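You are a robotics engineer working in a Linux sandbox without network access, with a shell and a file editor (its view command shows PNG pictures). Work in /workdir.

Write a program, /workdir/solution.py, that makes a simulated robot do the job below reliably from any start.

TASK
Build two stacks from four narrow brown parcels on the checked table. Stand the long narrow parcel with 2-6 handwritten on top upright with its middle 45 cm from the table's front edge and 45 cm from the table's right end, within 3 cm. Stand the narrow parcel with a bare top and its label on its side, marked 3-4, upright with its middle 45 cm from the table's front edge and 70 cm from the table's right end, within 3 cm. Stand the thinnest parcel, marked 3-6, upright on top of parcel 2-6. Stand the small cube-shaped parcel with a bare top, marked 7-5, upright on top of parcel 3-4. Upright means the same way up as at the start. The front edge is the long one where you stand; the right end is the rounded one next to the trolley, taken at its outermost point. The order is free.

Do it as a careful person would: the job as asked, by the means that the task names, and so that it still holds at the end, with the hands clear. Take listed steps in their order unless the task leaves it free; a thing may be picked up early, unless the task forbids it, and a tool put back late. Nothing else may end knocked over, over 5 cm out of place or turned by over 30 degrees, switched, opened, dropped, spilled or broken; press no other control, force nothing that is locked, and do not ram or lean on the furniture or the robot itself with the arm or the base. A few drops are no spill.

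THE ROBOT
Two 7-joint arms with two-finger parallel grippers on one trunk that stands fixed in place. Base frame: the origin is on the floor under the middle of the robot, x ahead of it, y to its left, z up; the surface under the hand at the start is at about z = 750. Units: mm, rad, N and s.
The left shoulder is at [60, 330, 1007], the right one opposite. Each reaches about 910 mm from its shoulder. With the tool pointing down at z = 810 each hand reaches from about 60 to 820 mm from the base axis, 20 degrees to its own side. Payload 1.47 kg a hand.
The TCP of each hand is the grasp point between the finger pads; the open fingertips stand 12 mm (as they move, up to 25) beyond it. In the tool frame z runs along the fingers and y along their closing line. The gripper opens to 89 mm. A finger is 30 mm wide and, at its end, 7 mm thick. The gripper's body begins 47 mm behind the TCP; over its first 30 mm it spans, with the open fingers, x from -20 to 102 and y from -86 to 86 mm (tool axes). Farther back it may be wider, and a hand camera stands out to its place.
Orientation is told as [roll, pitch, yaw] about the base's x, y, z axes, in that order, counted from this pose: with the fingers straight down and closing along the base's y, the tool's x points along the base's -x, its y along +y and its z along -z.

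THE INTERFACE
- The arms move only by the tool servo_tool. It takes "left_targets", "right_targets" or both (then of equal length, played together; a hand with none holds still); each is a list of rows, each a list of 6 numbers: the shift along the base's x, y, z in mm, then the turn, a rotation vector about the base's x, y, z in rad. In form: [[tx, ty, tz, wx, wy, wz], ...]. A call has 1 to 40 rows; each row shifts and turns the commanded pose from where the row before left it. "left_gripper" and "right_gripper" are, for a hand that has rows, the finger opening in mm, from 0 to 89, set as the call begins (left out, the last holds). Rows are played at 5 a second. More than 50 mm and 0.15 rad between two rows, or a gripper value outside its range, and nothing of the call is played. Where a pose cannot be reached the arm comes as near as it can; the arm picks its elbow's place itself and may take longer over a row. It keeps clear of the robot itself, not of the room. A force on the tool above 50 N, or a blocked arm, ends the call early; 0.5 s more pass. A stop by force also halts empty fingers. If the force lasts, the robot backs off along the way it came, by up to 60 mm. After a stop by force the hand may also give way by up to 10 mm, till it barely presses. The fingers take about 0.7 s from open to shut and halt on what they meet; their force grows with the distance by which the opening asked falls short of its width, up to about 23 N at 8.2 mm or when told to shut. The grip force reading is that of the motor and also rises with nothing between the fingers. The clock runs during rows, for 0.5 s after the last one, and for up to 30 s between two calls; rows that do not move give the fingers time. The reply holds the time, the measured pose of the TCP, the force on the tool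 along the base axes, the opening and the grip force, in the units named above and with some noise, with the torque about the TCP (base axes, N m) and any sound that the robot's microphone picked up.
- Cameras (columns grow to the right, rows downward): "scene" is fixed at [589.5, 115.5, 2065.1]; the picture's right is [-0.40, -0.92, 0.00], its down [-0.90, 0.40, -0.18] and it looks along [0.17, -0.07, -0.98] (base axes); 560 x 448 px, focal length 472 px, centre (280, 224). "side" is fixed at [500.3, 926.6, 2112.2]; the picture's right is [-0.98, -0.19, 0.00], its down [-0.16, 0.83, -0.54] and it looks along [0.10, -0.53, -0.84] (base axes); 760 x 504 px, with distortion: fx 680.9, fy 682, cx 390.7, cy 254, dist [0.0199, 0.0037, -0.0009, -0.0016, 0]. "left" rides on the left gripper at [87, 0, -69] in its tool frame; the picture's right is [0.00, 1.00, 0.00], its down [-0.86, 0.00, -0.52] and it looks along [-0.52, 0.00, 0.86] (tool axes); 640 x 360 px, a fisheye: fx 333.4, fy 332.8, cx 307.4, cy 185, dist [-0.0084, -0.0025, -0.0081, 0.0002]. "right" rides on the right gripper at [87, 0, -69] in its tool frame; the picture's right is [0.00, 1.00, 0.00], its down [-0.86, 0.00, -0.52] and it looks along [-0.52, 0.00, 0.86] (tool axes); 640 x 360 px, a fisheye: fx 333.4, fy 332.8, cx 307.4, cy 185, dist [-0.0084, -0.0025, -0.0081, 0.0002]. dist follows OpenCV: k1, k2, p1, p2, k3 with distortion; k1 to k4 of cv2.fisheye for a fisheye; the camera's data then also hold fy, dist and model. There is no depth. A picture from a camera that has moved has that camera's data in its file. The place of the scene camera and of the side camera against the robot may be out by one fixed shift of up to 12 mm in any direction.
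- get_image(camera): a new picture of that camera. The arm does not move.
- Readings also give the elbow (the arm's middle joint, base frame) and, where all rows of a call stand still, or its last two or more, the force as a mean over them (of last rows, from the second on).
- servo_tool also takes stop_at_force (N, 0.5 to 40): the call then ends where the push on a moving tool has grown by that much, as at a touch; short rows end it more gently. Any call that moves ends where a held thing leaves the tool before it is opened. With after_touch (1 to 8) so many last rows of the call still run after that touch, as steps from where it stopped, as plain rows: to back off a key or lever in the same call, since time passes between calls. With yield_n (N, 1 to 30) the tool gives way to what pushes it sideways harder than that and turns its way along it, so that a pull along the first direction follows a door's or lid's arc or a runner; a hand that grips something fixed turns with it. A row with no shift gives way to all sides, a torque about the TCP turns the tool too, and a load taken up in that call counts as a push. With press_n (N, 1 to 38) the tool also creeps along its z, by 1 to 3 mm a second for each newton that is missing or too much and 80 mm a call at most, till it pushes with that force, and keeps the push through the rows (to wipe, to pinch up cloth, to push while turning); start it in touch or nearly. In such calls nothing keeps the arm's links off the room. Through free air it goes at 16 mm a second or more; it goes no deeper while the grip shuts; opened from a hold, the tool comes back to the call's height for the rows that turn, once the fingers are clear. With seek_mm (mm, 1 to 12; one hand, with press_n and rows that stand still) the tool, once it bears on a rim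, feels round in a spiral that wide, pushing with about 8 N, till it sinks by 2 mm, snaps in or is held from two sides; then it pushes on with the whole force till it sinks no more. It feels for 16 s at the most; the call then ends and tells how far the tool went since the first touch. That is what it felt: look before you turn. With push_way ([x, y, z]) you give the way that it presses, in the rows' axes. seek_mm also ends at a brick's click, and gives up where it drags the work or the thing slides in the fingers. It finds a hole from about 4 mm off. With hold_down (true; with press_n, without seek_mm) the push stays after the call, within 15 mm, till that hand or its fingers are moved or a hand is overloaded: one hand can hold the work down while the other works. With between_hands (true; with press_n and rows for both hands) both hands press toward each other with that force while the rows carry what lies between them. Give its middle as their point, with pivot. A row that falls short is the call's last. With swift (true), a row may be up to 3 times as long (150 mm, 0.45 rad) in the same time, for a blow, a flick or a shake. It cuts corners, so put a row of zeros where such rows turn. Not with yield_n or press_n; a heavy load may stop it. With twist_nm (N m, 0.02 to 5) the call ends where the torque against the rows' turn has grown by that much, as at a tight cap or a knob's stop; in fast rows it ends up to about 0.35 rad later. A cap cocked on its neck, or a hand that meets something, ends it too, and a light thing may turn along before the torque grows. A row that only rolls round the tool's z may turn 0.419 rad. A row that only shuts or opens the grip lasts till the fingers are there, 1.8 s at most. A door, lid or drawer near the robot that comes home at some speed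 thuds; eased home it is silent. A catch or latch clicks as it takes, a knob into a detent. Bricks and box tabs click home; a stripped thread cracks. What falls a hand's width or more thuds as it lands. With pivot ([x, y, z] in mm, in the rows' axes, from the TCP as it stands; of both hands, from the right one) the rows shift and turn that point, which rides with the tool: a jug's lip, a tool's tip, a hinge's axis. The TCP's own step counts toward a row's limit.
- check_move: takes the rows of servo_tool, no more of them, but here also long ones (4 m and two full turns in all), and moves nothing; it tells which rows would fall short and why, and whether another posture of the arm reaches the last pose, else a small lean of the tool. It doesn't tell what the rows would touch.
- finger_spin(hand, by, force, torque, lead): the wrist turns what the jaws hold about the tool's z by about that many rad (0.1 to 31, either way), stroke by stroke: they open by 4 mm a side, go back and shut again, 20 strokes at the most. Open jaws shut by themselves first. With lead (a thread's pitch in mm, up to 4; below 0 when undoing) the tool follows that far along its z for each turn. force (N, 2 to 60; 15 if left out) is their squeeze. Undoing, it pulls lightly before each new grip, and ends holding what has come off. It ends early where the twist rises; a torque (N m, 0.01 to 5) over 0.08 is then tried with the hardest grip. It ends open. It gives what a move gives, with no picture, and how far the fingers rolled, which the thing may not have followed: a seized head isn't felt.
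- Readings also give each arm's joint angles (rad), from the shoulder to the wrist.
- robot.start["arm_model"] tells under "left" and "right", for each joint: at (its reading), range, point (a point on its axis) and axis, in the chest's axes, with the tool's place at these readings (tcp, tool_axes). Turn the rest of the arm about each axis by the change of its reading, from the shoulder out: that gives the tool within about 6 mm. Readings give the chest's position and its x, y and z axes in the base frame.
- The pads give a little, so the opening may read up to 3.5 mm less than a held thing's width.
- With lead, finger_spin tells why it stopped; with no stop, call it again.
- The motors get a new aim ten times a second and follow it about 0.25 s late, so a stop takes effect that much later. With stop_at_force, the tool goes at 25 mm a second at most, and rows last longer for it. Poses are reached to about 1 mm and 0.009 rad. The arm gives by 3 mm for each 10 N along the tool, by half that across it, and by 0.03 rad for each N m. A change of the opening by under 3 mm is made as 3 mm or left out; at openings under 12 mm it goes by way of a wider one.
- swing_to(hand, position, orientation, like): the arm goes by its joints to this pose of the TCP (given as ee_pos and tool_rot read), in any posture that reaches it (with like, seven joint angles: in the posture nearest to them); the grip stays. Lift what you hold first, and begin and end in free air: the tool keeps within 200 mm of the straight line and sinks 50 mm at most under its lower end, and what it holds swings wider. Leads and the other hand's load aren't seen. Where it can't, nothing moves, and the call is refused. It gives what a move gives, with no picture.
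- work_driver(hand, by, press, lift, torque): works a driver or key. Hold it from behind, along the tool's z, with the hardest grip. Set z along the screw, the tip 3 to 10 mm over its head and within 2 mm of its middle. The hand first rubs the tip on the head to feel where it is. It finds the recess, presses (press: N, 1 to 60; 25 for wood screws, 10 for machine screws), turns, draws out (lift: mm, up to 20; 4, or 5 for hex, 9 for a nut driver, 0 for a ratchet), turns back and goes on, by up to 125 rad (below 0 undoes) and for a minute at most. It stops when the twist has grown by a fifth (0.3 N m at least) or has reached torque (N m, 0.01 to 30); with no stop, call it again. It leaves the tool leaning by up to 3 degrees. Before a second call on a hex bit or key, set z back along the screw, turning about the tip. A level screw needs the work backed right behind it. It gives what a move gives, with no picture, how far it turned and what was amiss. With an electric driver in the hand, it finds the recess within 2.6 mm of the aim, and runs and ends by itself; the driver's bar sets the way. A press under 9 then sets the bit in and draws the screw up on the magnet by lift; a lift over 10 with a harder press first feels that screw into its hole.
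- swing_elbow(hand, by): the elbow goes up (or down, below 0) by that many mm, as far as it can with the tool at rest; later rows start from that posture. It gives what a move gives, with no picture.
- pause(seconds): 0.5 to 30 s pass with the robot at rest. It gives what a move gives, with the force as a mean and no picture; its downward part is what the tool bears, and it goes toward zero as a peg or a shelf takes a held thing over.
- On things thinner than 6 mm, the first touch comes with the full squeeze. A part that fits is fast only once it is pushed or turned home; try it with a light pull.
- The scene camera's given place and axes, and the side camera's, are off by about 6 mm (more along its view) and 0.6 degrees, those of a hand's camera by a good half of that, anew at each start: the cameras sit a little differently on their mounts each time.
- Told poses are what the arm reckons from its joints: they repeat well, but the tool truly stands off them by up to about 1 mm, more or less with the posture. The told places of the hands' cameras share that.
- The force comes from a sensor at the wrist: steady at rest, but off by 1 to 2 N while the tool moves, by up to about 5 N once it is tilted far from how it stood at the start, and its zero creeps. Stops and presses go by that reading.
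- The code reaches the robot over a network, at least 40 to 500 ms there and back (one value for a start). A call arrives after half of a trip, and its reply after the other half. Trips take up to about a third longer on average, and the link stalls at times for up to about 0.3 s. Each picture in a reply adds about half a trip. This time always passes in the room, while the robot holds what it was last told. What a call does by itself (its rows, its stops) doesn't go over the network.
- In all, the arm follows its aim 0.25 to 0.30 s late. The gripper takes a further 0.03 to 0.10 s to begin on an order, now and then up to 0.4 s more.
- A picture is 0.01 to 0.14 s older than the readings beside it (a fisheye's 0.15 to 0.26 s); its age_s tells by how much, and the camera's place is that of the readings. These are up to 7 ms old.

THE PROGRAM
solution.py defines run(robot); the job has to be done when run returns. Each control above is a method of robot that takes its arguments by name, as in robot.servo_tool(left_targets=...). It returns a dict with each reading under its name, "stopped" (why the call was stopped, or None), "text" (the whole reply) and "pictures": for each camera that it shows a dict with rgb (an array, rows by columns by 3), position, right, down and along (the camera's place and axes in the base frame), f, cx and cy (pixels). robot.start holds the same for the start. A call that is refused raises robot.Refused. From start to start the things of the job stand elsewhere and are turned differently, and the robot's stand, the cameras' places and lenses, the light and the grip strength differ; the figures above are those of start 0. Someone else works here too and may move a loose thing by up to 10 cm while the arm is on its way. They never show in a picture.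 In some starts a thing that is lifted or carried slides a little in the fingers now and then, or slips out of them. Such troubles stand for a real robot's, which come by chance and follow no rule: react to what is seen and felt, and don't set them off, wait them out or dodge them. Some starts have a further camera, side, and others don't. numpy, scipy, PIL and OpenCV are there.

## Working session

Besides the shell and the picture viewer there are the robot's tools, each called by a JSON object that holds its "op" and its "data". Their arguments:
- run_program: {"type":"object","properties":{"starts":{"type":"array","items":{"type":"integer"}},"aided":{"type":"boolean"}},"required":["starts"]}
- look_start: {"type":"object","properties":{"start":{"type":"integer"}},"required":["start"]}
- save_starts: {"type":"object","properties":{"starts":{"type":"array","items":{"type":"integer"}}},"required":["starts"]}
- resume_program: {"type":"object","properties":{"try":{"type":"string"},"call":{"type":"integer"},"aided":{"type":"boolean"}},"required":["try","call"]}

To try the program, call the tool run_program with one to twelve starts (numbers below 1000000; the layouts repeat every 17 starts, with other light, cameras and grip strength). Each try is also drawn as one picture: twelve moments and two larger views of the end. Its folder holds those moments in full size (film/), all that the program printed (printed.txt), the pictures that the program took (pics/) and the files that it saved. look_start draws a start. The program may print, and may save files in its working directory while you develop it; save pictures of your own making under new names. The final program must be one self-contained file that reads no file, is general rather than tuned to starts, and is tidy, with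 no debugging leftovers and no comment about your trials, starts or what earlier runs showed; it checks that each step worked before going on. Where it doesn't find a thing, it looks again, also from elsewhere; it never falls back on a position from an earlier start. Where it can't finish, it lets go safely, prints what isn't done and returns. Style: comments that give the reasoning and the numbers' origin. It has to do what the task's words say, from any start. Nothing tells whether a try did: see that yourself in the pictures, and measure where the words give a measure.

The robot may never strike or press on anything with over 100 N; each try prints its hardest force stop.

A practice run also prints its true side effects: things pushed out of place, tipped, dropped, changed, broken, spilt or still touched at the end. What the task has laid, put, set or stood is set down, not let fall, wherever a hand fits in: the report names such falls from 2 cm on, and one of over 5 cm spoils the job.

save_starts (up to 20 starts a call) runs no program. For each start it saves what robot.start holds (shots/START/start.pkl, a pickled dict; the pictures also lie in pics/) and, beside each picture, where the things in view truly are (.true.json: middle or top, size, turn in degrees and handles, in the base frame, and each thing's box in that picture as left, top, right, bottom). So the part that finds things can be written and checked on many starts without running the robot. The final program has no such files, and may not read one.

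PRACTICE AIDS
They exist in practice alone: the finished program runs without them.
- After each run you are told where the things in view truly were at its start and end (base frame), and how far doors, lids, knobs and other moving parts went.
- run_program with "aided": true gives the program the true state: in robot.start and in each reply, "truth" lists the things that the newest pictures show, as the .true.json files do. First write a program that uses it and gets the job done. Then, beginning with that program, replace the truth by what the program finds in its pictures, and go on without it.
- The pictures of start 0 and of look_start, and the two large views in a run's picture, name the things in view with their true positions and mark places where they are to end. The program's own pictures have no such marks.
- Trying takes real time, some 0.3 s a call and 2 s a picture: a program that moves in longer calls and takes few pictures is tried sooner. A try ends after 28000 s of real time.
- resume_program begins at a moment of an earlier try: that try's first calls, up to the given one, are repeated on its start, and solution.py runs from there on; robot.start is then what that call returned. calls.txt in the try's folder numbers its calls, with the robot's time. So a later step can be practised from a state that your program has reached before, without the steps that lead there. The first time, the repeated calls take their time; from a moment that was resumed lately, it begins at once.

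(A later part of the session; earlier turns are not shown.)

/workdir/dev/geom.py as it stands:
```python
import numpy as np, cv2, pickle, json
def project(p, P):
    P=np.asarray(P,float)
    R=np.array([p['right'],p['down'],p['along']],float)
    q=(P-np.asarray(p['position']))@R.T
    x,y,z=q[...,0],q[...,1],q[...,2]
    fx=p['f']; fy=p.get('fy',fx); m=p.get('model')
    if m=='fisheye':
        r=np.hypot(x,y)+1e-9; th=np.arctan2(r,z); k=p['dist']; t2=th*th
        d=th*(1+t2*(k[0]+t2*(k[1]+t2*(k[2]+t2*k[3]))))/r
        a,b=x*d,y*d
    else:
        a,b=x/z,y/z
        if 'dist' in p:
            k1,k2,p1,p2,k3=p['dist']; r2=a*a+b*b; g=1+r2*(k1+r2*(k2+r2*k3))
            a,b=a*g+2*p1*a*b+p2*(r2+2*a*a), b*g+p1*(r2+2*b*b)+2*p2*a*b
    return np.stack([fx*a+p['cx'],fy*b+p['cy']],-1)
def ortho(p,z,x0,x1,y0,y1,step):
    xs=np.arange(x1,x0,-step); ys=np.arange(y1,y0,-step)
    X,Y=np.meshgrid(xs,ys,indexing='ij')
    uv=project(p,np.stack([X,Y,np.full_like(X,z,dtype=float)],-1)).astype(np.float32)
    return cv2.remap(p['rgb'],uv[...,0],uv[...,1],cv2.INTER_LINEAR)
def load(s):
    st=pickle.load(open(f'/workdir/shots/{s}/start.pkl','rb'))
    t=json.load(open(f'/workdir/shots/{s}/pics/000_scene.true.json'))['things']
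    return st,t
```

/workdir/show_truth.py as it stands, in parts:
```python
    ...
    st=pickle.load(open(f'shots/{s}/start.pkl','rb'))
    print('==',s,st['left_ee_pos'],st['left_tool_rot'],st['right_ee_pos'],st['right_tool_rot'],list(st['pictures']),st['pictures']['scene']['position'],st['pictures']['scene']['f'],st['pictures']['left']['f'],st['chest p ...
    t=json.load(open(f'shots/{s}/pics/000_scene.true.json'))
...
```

```bash
cd /workdir; cat > dev/inhand.py <<'E'
import pickle,sys,numpy as np
sys.path.insert(0,'/workdir/dev')
SZ={'2-6':(170,70,120),'3-4':(149,79,120),'3-6':(122,48,120),'7-5':(94,81,90)}
def nm(t):
    for k,v in SZ.items():
        if t['name']=='parcel' and sorted(t['size'])==sorted(v): return k
for d in sys.argv[1:]:
    log=pickle.load(open(d+'/log.pkl','rb')); print('==',d); out={}
    for e in log:
        cur=e['tag'].split()[-1]; st=e['tag'].split()[0]
        if st in('gripped','lifted','over','set'):
            for t in e['truth']:
                if nm(t)==cur:
                    h=e['cam']; r=e['read']; a=r[h+'_tool_rot'][2]+np.pi
                    v=np.array(t['centre'])-r[h+'_ee_pos']
                    out.setdefault(cur,[]).append(f"{st[:3]} {v[0]*np.cos(a)+v[1]*np.sin(a):5.1f} {v[2]:5.1f} t{t['tilt']} w{r[h+'_width']}")
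    for k,v in out.items(): print('  ',k,' | '.join(v))
E
python3 dev/inhand.py runs/004_start4 runs/005*
```

```text
== runs/004_start4
   2-6 gri   0.5 -34.6 t0 w70.0 | lif   0.3 -35.0 t1 w69.5 | ove   0.4 -35.2 t1 w69.5 | set   1.3 -35.1 t0 w69.2
   3-4 gri   1.0 -35.1 t0 w77.2 | lif  -0.1 -35.5 t0 w77.2 | ove   0.7 -36.6 t0 w77.2 | set   0.7 -35.2 t0 w77.2
   3-6 gri  -1.1 -37.6 t0 w47.9 | lif  -0.9 -37.6 t0 w47.9 | ove  -0.9 -38.6 t0 w47.9 | set   0.3 -37.5 t0 w47.9
   7-5 gri  -0.5 -20.9 t0 w79.2 | lif  -0.4 -20.8 t0 w79.2 | ove   1.2 -21.0 t1 w79.2 | set   0.3 -21.2 t0 w79.2
== runs/005_start0
   2-6 gri  -0.0 -29.6 t0 w70.4 | lif   0.5 -29.3 t0 w70.4 | ove   0.4 -31.0 t0 w70.1 | set   1.3 -29.9 t0 w70.1
   3-4 gri   0.5 -29.3 t0 w78.4 | lif   0.5 -30.6 t0 w77.4 | ove -10.2 -48.8 t0 w77.1 | set -10.2 -48.8 t0 w77.1
   3-6 gri   0.0 -31.1 t0 w48.0 | lif   0.5 -30.7 t0 w48.0 | ove   1.2 -36.5 t2 w48.0 | set   1.9 -37.0 t2 w48.0
   7-5 gri   0.2 -15.0 t0 w79.7 | lif   0.3 -15.0 t1 w79.4 | ove -220.9 -152.5 t0 w0.0 | set -221.1 -122.6 t0 w0.0
== runs/005_start1
   2-6 gri  -0.7 -29.2 t0 w71.2 | lif  -0.8 -29.2 t0 w70.9 | ove -24.8 -47.5 t0 w68.4 | set -24.7 -47.5 t0 w68.4
   3-4 gri   1.4 -30.6 t0 w78.1 | lif   0.7 -31.1 t0 w77.1 | ove   1.1 -30.9 t0 w77.1 | set   1.7 -31.2 t0 w77.1
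   3-6 gri  -0.2 -27.6 t0 w48.1 | lif   0.3 -48.2 t0 w48.1 | ove   0.4 -48.7 t0 w48.1 | set   0.7 -48.8 t0 w48.1
   7-5 gri   0.7 -15.4 t0 w79.6 | lif   0.5 -15.5 t0 w79.2 | ove   0.7 -18.5 t0 w78.8 | set   0.5 -17.7 t1 w78.8
== runs/005_start2
   2-6 gri -66.5 -87.0 t0 w0.0 | lif -67.1 -87.9 t0 w0.0 | ove -283.1 -47.6 t0 w0.0 | set -283.2 -17.5 t0 w0.0
   3-4 gri   0.3 -30.8 t0 w77.5 | lif   0.3 -31.3 t0 w77.2 | ove   0.2 -31.8 t1 w77.2 | set   0.6 -31.3 t0 w77.2
   3-6 gri   1.0 -27.8 t0 w48.3 | lif   1.1 -27.4 t0 w48.3 | ove   1.3 -28.1 t0 w48.3 | set   0.6 -27.4 t0 w48.3
   7-5 gri   0.5 -15.1 t0 w79.9 | lif   0.6 -15.5 t0 w79.2 | ove   0.7 -15.9 t1 w79.2 | set   0.7 -16.2 t1 w79.2
== runs/005_start3
   2-6 gri  -0.4 -28.8 t0 w71.2 | lif   0.3 -29.3 t1 w71.2 | ove   0.1 -29.4 t0 w70.8 | set  -0.2 -29.0 t0 w70.8
   3-4 gri -62.0 -86.5 t0 w0.0 | lif -63.4 -85.9 t1 w0.0 | ove -327.1 -47.5 t0 w0.0 | set -327.0 -17.2 t0 w0.0
   3-6 gri  -0.5 -27.7 t0 w48.0 | lif   0.2 -27.1 t0 w48.0 | ove   0.6 -28.4 t0 w48.0 | set   0.1 -27.2 t0 w48.0
   7-5 gri  -0.4 -15.7 t0 w78.8 | lif   0.5 -16.0 t1 w78.4 | ove   0.3 -15.3 t1 w78.0 | set  -0.3 -16.2 t0 w78.0
== runs/005_start5
   2-6 gri  -0.1 -30.9 t0 w70.4 | lif   0.1 -30.6 t0 w70.0 | ove   1.0 -30.6 t1 w70.0 | set   0.1 -31.3 t0 w70.0
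   3-4 gri   0.6 -31.4 t0 w77.2 | lif   0.4 -31.6 t0 w76.8 | ove   0.3 -32.0 t0 w76.3 | set   0.4 -31.7 t0 w76.3
   3-6 gri  -0.5 -33.2 t0 w47.9 | lif  -0.6 -32.7 t0 w47.9 | ove   0.2 -33.3 t0 w47.9 | set  -0.3 -33.1 t0 w47.9
   7-5 gri   1.0 -16.1 t0 w79.2 | lif   1.0 -16.1 t1 w79.2 | ove   1.5 -16.5 t1 w79.2 | set   1.2 -16.3 t0 w79.2
== runs/005_start6
   2-6 gri   0.2 -29.3 t0 w70.8 | lif   0.6 -29.0 t0 w70.8 | ove  -0.0 -29.6 t0 w70.4 | set   0.1 -29.8 t0 w70.4
   3-4 gri   1.3 -30.3 t0 w77.6 | lif   1.0 -30.3 t0 w77.6 | ove   1.4 -30.6 t1 w77.2 | set   1.3 -30.8 t0 w77.2
   3-6 gri  -0.5 -31.2 t0 w48.0 | lif  -0.1 -31.7 t0 w48.0 | ove   0.1 -31.4 t0 w48.0 | set   0.2 -31.3 t0 w48.0
   7-5 gri   0.9 -15.7 t0 w79.2 | lif   0.8 -15.1 t0 w79.2 | ove   0.9 -15.2 t1 w78.8 | set   0.2 -15.7 t0 w78.8
== runs/005_start7
   2-6 gri  -0.1 -28.8 t0 w71.2 | lif   0.2 -29.6 t0 w71.2 | ove  -0.1 -29.1 t0 w71.2 | set   0.6 -29.3 t0 w71.2
   3-4 gri   1.6 -30.6 t0 w78.0 | lif   1.5 -31.5 t0 w77.2 | ove   1.2 -31.6 t0 w77.2 | set   1.4 -31.3 t0 w77.2
   3-6 gri   0.7 -31.3 t0 w48.0 | lif   1.1 -31.1 t0 w48.0 | ove   1.0 -31.4 t0 w48.0 | set   1.2 -31.6 t0 w48.0
   7-5 gri   0.7 -15.9 t0 w79.2 | lif   1.0 -15.7 t0 w78.8 | ove   1.2 -16.4 t0 w78.8 | set   1.6 -16.4 t0 w78.8
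== runs/005_start8
   2-6 gri -55.1 -87.2 t0 w0.0 | lif -54.2 -88.2 t0 w0.0 | ove -56.3 -88.4 t0 w0.0 | set -56.5 -88.1 t0 w0.0
   3-4 gri  -0.6 -30.4 t0 w78.0 | lif   0.3 -30.8 t0 w77.2 | ove   0.6 -30.9 t0 w77.2 | set   0.2 -31.1 t0 w77.2
   3-6 gri  -0.1 -27.1 t0 w48.4 | lif  -0.1 -27.5 t0 w48.4 | ove   0.3 -27.4 t1 w48.4 | set  -0.2 -27.3 t0 w48.4
   7-5 gri   0.9 -17.0 t0 w79.2 | lif   1.2 -17.2 t0 w79.2 | ove   1.9 -16.7 t1 w79.2 | set   2.4 -17.1 t0 w78.8
```

```bash
cd /workdir; cat > dev/t1.py <<'E'
import pickle,sys,numpy as np,glob,cv2
from scipy.spatial.transform import Rotation as Rot
R0=np.diag([-1.,1,-1])
ims=[]
for d in sorted(glob.glob('runs/00[45]*')):
    log=pickle.load(open(d+'/log.pkl','rb'))
    for h in('left','right'):
        o=[];mx=[]
        for e in log:
            if e['cam']==h and e['tag'].split()[0] in('high','low','near','left') :
                r=e['read']; R=Rot.from_euler('xyz',r[h+'_tool_rot']).as_matrix()@R0; p=e['pic']
                o.append(np.r_[R.T@(p['position']-r[h+'_ee_pos']),R.T@p['along']*1000,R.T@p['right']*1000]); mx.append(p['rgb'])
        o=np.array(o); print(d[-7:],h,o.mean(0).round(1),o.std(0).round(1))
        ims.append(np.max(mx,0)[220:,60:580])
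cv2.imwrite('/tmp/f.png',np.vstack([cv2.resize(np.clip(i*1.6,0,255).astype(np.uint8),None,fx=2.5,fy=2.5,interpolation=cv2.INTER_CUBIC) for i in ims[2:5]])[...,::-1])
E
python3 dev/t1.py
```

```text
_start4 left [ 8.73e+01 -1.10e+00 -6.90e+01 -5.17e+02 -3.00e-01  8.56e+02  1.40e+00
  1.00e+03  1.10e+00] [0.4 0.2 0.4 0.8 0.5 0.5 0.7 0.  0.8]
_start4 right [ 8.560e+01  8.000e-01 -6.980e+01 -5.178e+02 -4.000e-01  8.555e+02
  1.000e+00  1.000e+03  1.000e+00] [0.5 0.5 0.3 0.7 0.9 0.4 0.3 0.  1. ]
_start0 left [ 8.690e+01  7.000e-01 -6.920e+01 -5.160e+02 -1.000e-01  8.566e+02
  6.000e-01  1.000e+03  5.000e-01] [0.5 0.2 0.2 0.6 0.7 0.4 0.9 0.  0.9]
_start0 right [ 8.61e+01 -5.00e-01 -6.97e+01 -5.17e+02 -7.00e-01  8.56e+02  0.00e+00
  1.00e+03  9.00e-01] [0.2 0.4 0.3 0.9 0.6 0.6 0.8 0.  0.8]
_start1 left [ 8.580e+01  3.000e-01 -6.920e+01 -5.176e+02  9.000e-01  8.556e+02
  8.000e-01  1.000e+03 -5.000e-01] [0.2 0.3 0.3 0.7 0.4 0.4 0.7 0.  0.5]
_start1 right [ 8.740e+01 -1.000e-01 -6.880e+01 -5.176e+02  7.000e-01  8.556e+02
  9.000e-01  1.000e+03 -3.000e-01] [0.3 0.2 0.2 0.6 0.6 0.4 0.6 0.  0.9]
_start2 left [ 8.560e+01  2.000e-01 -6.950e+01 -5.182e+02 -1.000e-01  8.553e+02
 -7.000e-01  1.000e+03 -3.000e-01] [0.2 0.5 0.3 0.6 0.9 0.4 0.7 0.  0.7]
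_start2 right [ 8.760e+01 -3.000e-01 -6.900e+01 -5.185e+02 -1.000e-01  8.551e+02
 -2.000e-01  1.000e+03  0.000e+00] [0.2 0.3 0.4 1.  0.7 0.6 0.5 0.  0.7]
_start3 left [ 8.700e+01  9.000e-01 -6.890e+01 -5.174e+02 -3.000e-01  8.558e+02
 -7.000e-01  1.000e+03 -1.000e-01] [0.8 0.5 0.4 0.6 0.7 0.4 0.6 0.  0.6]
_start3 right [ 8.670e+01 -1.100e+00 -6.890e+01 -5.174e+02 -1.000e+00  8.558e+02
 -7.000e-01  1.000e+03  7.000e-01] [0.7 0.3 0.7 0.8 0.9 0.5 0.8 0.  0.9]
_start5 left [ 8.590e+01  6.000e-01 -6.950e+01 -5.168e+02  6.000e-01  8.561e+02
 -7.000e-01  1.000e+03 -1.100e+00] [0.4 0.5 0.2 0.8 0.8 0.5 1.1 0.  1.1]
_start5 right [ 8.75e+01 -6.00e-01 -6.91e+01 -5.17e+02  8.00e-01  8.56e+02 -4.00e-01
  1.00e+03 -1.20e+00] [0.2 0.4 0.3 0.9 1.1 0.5 0.8 0.  1. ]
_start6 left [ 8.620e+01  8.000e-01 -6.920e+01 -5.187e+02 -1.200e+00  8.550e+02
 -5.000e-01  1.000e+03  1.100e+00] [0.4 0.2 0.2 0.7 0.7 0.4 0.6 0.  0.8]
_start6 right [ 8.710e+01 -9.000e-01 -6.910e+01 -5.179e+02 -1.000e+00  8.554e+02
 -5.000e-01  1.000e+03  8.000e-01] [0.3 0.3 0.4 1.3 0.5 0.8 0.6 0.  0.6]
_start7 left [ 8.720e+01 -4.000e-01 -6.890e+01 -5.176e+02 -2.000e-01  8.556e+02
  1.400e+00  1.000e+03  1.100e+00] [0.3 0.4 0.1 0.5 0.4 0.3 0.5 0.  0.3]
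_start7 right [ 8.600e+01  5.000e-01 -6.930e+01 -5.177e+02 -4.000e-01  8.556e+02
  1.200e+00  1.000e+03  1.200e+00] [0.5 0.3 0.3 0.7 1.1 0.4 0.9 0.  0.8]
_start8 left [ 8.680e+01  1.000e+00 -6.900e+01 -5.175e+02 -7.000e-01  8.557e+02
 -4.000e-01  1.000e+03  6.000e-01] [0.8 0.4 0.4 0.6 1.1 0.4 0.8 0.  1.2]
_start8 right [ 8.710e+01 -1.300e+00 -6.930e+01 -5.174e+02 -6.000e-01  8.557e+02
 -7.000e-01  1.000e+03  3.000e-01] [0.4 0.2 0.3 0.7 0.6 0.4 0.4 0.  0.6]
```

View /tmp/f.png

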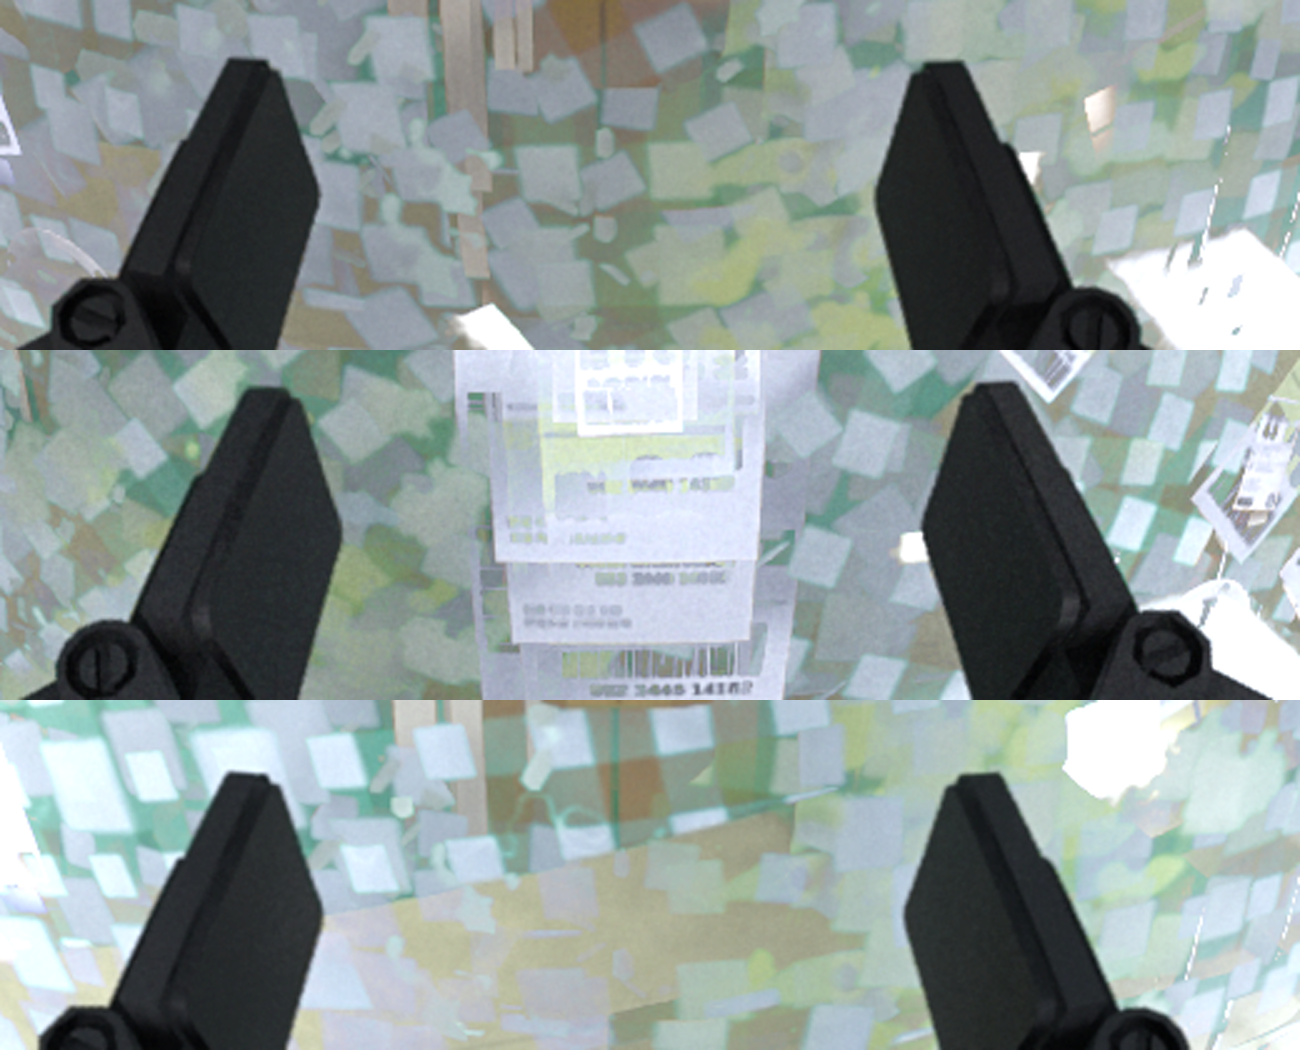

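{"op": "save_starts", "data": {"starts": [17,18,19,20,21,22,23,24,25,26,27,28,29,30,31,32,33,34,35,36]}}

```text
shots/17: start.pkl, pics/000_scene.true.json, pics/000_right.true.json, pics/000_left.true.json, pics/000_side.true.json
shots/18: start.pkl, pics/000_scene.true.json, pics/000_right.true.json, pics/000_left.true.json, pics/000_side.true.json
shots/19: start.pkl, pics/000_scene.true.json, pics/000_right.true.json, pics/000_left.true.json, pics/000_side.true.json
shots/20: start.pkl, pics/000_scene.true.json, pics/000_right.true.json, pics/000_left.true.json, pics/000_side.true.json
shots/21: start.pkl, pics/000_scene.true.json, pics/000_right.true.json, pics/000_left.true.json, pics/000_side.true.json
shots/22: start.pkl, pics/000_scene.true.json, pics/000_right.true.json, pics/000_left.true.json, pics/000_side.true.json
shots/23: start.pkl, pics/000_scene.true.json, pics/000_right.true.json, pics/000_left.true.json, pics/000_side.true.json
shots/24: start.pkl, pics/000_scene.true.json, pics/000_right.true.json, pics/000_left.true.json, pics/000_side.true.json
shots/25: start.pkl, pics/000_scene.true.json, pics/000_right.true.json, pics/000_left.true.json, pics/000_side.true.json
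shots/26: start.pkl, pics/000_scene.true.json, pics/000_right.true.json, pics/000_left.true.json, pics/000_side.true.json
shots/27: start.pkl, pics/000_scene.true.json, pics/000_right.true.json, pics/000_left.true.json, pics/000_side.true.json
shots/28: start.pkl, pics/000_scene.true.json, pics/000_right.true.json, pics/000_left.true.json, pics/000_side.true.json
shots/29: start.pkl, pics/000_scene.true.json, pics/000_right.true.json, pics/000_left.true.json, pics/000_side.true.json
shots/30: start.pkl, pics/000_scene.true.json, pics/000_right.true.json, pics/000_left.true.json, pics/000_side.true.json
shots/31: start.pkl, pics/000_scene.true.json, pics/000_right.true.json, pics/000_left.true.json, pics/000_side.true.json
shots/32: start.pkl, pics/000_scene.true.json, pics/000_right.true.json, pics/000_left.true.json, pics/000_side.true.json
shots/33: start.pkl, pics/000_scene.true.json, pics/000_right.true.json, pics/000_left.true.json, pics/000_side.true.json
shots/34: start.pkl, pics/000_scene.true.json, pics/000_right.true.json, pics/000_left.true.json, pics/000_side.true.json
shots/35: start.pkl, pics/000_scene.true.json, pics/000_right.true.json, pics/000_left.true.json, pics/000_side.true.json
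shots/36: start.pkl, pics/000_scene.true.json, pics/000_right.true.json, pics/000_left.true.json, pics/000_side.true.json
```

```bash
cd /workdir; cat >> dev/geom.py <<'E'
SZ={'2-6':(170,70,120),'3-4':(149,79,120),'3-6':(122,48,120),'7-5':(94,81,90)}
def truths(things):
    out={}
    for t in things:
        for k,v in SZ.items():
            if t['name']=='parcel' and sorted(t['size'])==sorted(v):
                out[k]=(np.array(t['centre'],float),np.radians(t['yaw']+(90 if t['size'][1]>t['size'][0] else 0)),t['tilt'])
    return out
def boxmask(p,c,yaw,sz,grow=0):
    s=np.array(sz)/2+grow; t=np.linspace(-1,1,9); P=[]
    for a in range(3):
        for i in(-1,1):
            for j in(-1,1):
                q=np.zeros((9,3)); q[:,a]=t; q[:,(a+1)%3]=i; q[:,(a+2)%3]=j; P.append(q*s)
    P=np.vstack(P); R=np.array([[np.cos(yaw),-np.sin(yaw),0],[np.sin(yaw),np.cos(yaw),0],[0,0,1]])
    uv=project(p,P@R.T+c); m=np.zeros(p['rgb'].shape[:2],np.uint8)
    cv2.fillConvexPoly(m,cv2.convexHull(np.round(uv).astype(np.int32)),1); return m>0
E
cat > dev/t2.py <<'E'
import sys; sys.path.insert(0,'dev')
from geom import *
import os
tiles=[]; H={k:np.zeros((200,200)) for k in('c','p')}; Hb={k:np.zeros((200,200)) for k in('c','p')}
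for s in range(37):
    st,t=load(s); T=truths(t); tb=[x for x in t if 'top' in x][0]['top']
    for c in('left','right'):
        p=st['pictures'][c]; im=cv2.GaussianBlur(p['rgb'].astype(np.float32),(0,0),1)+4
        X,Y=np.meshgrid(np.arange(450,1000,4.),np.arange(-350,450,4.)); uv=np.round(project(p,np.stack([X,Y,X*0+750],-1))).astype(int).reshape(-1,2)
        uv=uv[(uv[:,0]>=0)&(uv[:,0]<640)&(uv[:,1]>=0)&(uv[:,1]<360)]
        px=im[uv[:,1],uv[:,0]]; mn=px.min(1); lo,hi=np.percentile(mn,[82,94]); w=np.median(px[(mn>=lo)&(mn<=hi)],0)
        L=np.log(im/w); u=L[...,0]-L[...,1]; v=L[...,2]-L[...,1]; b=L.min(-1)
        pm=np.zeros((360,640),bool); pg=pm.copy()
        for k,(cc,y,_) in T.items(): pm|=boxmask(p,cc,y,SZ[k],-7); pg|=boxmask(p,cc,y,SZ[k],10)
        ok=np.ones((360,640),bool); ok[235:,:215]=0; ok[235:,405:]=0
        cm=np.zeros((360,640),bool); 
        X,Y=np.meshgrid(np.arange(-560,0,1.)+tb[0],np.arange(-420,330,1.)+tb[1]); uv=np.round(project(p,np.stack([X,Y,X*0+750],-1))).astype(int).reshape(-1,2)
        uv=uv[(uv[:,0]>=0)&(uv[:,0]<640)&(uv[:,1]>=0)&(uv[:,1]<360)]; cm[uv[:,1],uv[:,0]]=1
        cm&=~pg&ok; pm&=ok
        for k,m in(('c',cm),('p',pm)):
            H[k]+=np.histogram2d(v[m],u[m],200,[[-1.3,.5],[-1.2,.6]])[0]; Hb[k]+=np.histogram2d(b[m],u[m],200,[[-2.5,1],[-1.2,.6]])[0]
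        if s%3==0: print(s,c,w.round(),'cloth u',np.percentile(u[cm],[5,50,75,95,99.5]).round(2),'parcel u',np.percentile(u[pm],[1,10,30,50,90]).round(2))
def vis(H,rng):
    f=lambda h:np.clip(np.log1p(h/h.sum()*3e5)/7,0,1)*255
    im=cv2.resize(np.dstack([f(H['c'])*0,f(H['c']),f(H['p'])]).astype(np.uint8),None,fx=3.5,fy=3.5,interpolation=0)
    for u in np.arange(-1.2,.6,.2): x=int((u+1.2)/1.8*700); cv2.line(im,(x,0),(x,700),(90,90,90)); cv2.putText(im,f'{u:.1f}',(x,15),0,.5,(255,255,255))
    for v in np.arange(-2.4,1,.2): y=int((v-rng[0])/(rng[1]-rng[0])*700); cv2.line(im,(0,y),(700,y),(90,90,90)); cv2.putText(im,f'{v:.1f}',(0,y),0,.5,(255,255,255))
    return im
cv2.imwrite('/tmp/c.png',np.hstack([vis(H,(-1.3,.5)),vis(Hb,(-2.5,1))]))
E
python3 dev/t2.py
```

```text
0 left [ 94. 106. 107.] cloth u [-0.6  -0.22 -0.03  0.06  0.07] parcel u [0.03 0.11 0.22 0.25 0.28]
0 right [ 91. 102. 105.] cloth u [-0.68 -0.26 -0.08  0.04  0.06] parcel u [0.05 0.08 0.1  0.2  0.25]
3 left [104. 117. 113.] cloth u [-0.64 -0.22 -0.04  0.05  0.07] parcel u [0.08 0.17 0.22 0.25 0.28]
3 right [120. 132. 126.] cloth u [-0.6  -0.24 -0.06  0.04  0.06] parcel u [0.03 0.08 0.11 0.2  0.25]
6 left [ 91. 101. 102.] cloth u [-0.61 -0.22 -0.04  0.04  0.06] parcel u [0.03 0.14 0.22 0.25 0.28]
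6 right [ 94. 110. 115.] cloth u [-0.68 -0.25 -0.07  0.03  0.04] parcel u [0.03 0.07 0.1  0.18 0.25]
9 left [113. 129. 131.] cloth u [-0.64 -0.24 -0.05  0.04  0.06] parcel u [0.03 0.09 0.18 0.23 0.27]
9 right [103. 113. 114.] cloth u [-0.69 -0.26 -0.08  0.03  0.05] parcel u [0.03 0.07 0.09 0.2  0.25]
12 left [ 86. 101. 107.] cloth u [-0.63 -0.25 -0.05  0.04  0.05] parcel u [0.02 0.09 0.2  0.25 0.27]
12 right [ 90. 107. 116.] cloth u [-0.64 -0.24 -0.06  0.04  0.06] parcel u [0.02 0.08 0.1  0.21 0.25]
15 left [ 98. 113. 120.] cloth u [-0.62 -0.22 -0.04  0.05  0.06] parcel u [0.02 0.09 0.21 0.25 0.27]
15 right [77. 88. 94.] cloth u [-0.67 -0.24 -0.06  0.04  0.06] parcel u [0.01 0.08 0.09 0.19 0.25]
18 left [ 94. 107. 112.] cloth u [-0.65 -0.23 -0.04  0.06  0.07] parcel u [0.08 0.1  0.21 0.25 0.29]
18 right [115. 133. 144.] cloth u [-0.67 -0.26 -0.09  0.04  0.06] parcel u [0.05 0.08 0.12 0.2  0.25]
21 left [110. 128. 132.] cloth u [-0.7  -0.26 -0.06  0.04  0.05] parcel u [0.04 0.08 0.18 0.22 0.25]
21 right [ 96. 111. 115.] cloth u [-0.69 -0.29 -0.09  0.03  0.05] parcel u [0.02 0.06 0.08 0.16 0.24]
24 left [105. 115. 111.] cloth u [-0.67 -0.24 -0.04  0.06  0.07] parcel u [0.06 0.08 0.2  0.23 0.28]
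24 right [ 93. 101. 100.] cloth u [-0.69 -0.28 -0.09  0.04  0.05] parcel u [0.04 0.07 0.11 0.2  0.25]
27 left [121. 139. 137.] cloth u [-0.61 -0.22 -0.04  0.06  0.07] parcel u [0.05 0.1  0.2  0.25 0.28]
27 right [117. 128. 126.] cloth u [-0.67 -0.28 -0.1   0.03  0.05] parcel u [0.03 0.06 0.08 0.16 0.23]
30 left [ 96. 114. 120.] cloth u [-0.65 -0.23 -0.04  0.05  0.06] parcel u [0.03 0.09 0.19 0.24 0.27]
30 right [100. 117. 128.] cloth u [-0.73 -0.24 -0.07  0.03  0.05] parcel u [0.03 0.07 0.11 0.19 0.24]
33 left [109. 123. 119.] cloth u [-0.61 -0.2  -0.03  0.06  0.08] parcel u [0.02 0.11 0.2  0.25 0.28]
33 right [107. 123. 122.] cloth u [-0.65 -0.26 -0.08  0.05  0.06] parcel u [0.05 0.08 0.11 0.2  0.26]
36 left [ 93. 104. 107.] cloth u [-0.68 -0.22 -0.04  0.04  0.05] parcel u [0.04 0.08 0.18 0.23 0.26]
36 right [ 98. 107. 110.] cloth u [-0.68 -0.24 -0.06  0.04  0.05] parcel u [0.04 0.08 0.09 0.19 0.25]
```

View /tmp/c.png

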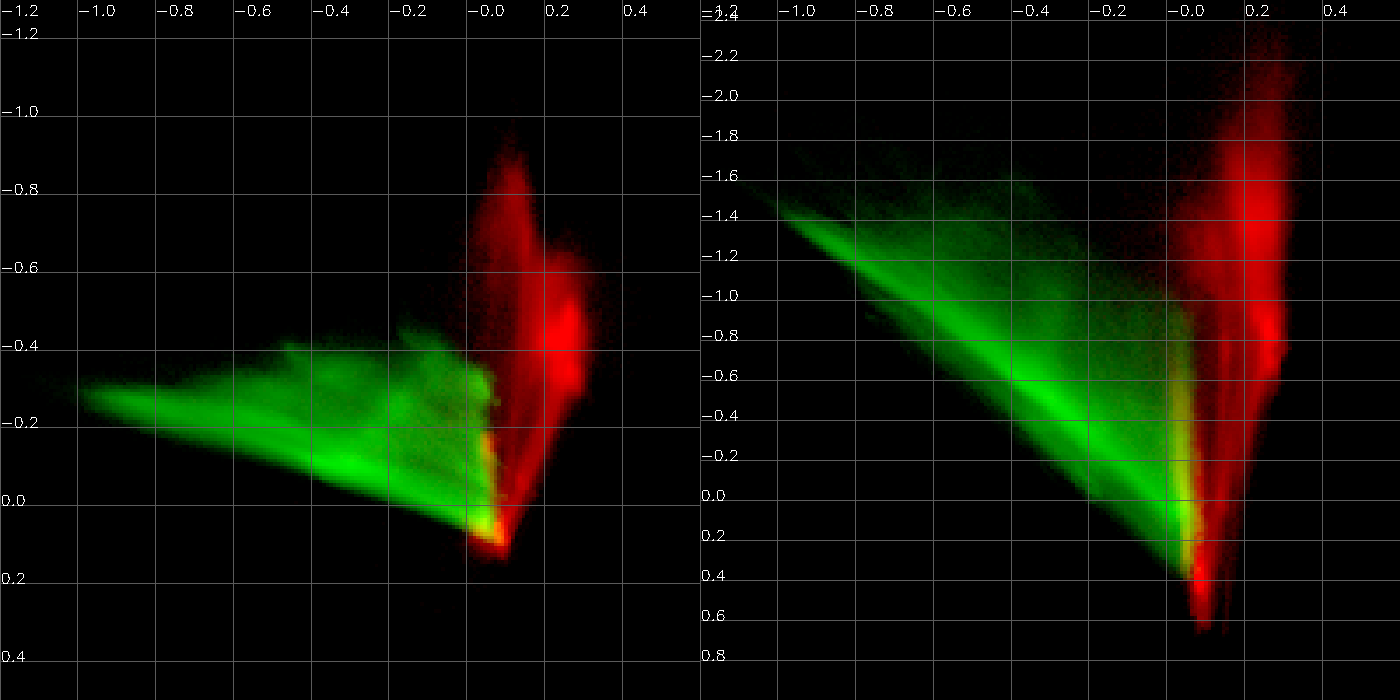

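```bash
cd /workdir; cat > dev/t3.py <<'E'
import sys; sys.path.insert(0,'dev')
from geom import *
import glob
from scipy.spatial.transform import Rotation as Rot
R0=np.diag([-1.,1,-1])
# finger corner pixels, averaged over many starts
acc=[]
for s in range(37):
    st,t=load(s)
    for h in('left','right'):
        g=st['pictures'][h]['rgb'].astype(np.float32).max(2)
        acc.append(np.log(g+4))
m=np.median(acc,0)
im=cv2.resize(np.clip((m-2.8)*130,0,255).astype(np.uint8)[220:,60:580],None,fx=3,fy=3,interpolation=cv2.INTER_CUBIC); im=cv2.cvtColor(im,cv2.COLOR_GRAY2BGR)
p=dict(st['pictures']['left']); p.update(position=np.array([87,0,-69.]),right=[0,1,0],down=[-.856,0,-.5175],along=[-.5175,0,.856])
for sg in(-1,1):
    P=np.array([[15,52.5,-20],[15,51.5,12],[15,44.5,12],[-15,44.5,12],[-15,44.5,-25]])*[1,sg,1]
    for a,b in zip(P[:-1],P[1:]):
        uv=(project(p,np.linspace(a,b,10))-[60,220]+.5)*3-.5
        cv2.polylines(im,[np.round(uv).astype(np.int32)],False,(0,0,255),1)
cv2.imwrite('/tmp/f.png',im)
E
python3 dev/t3.py
```

```text
(no output)
```

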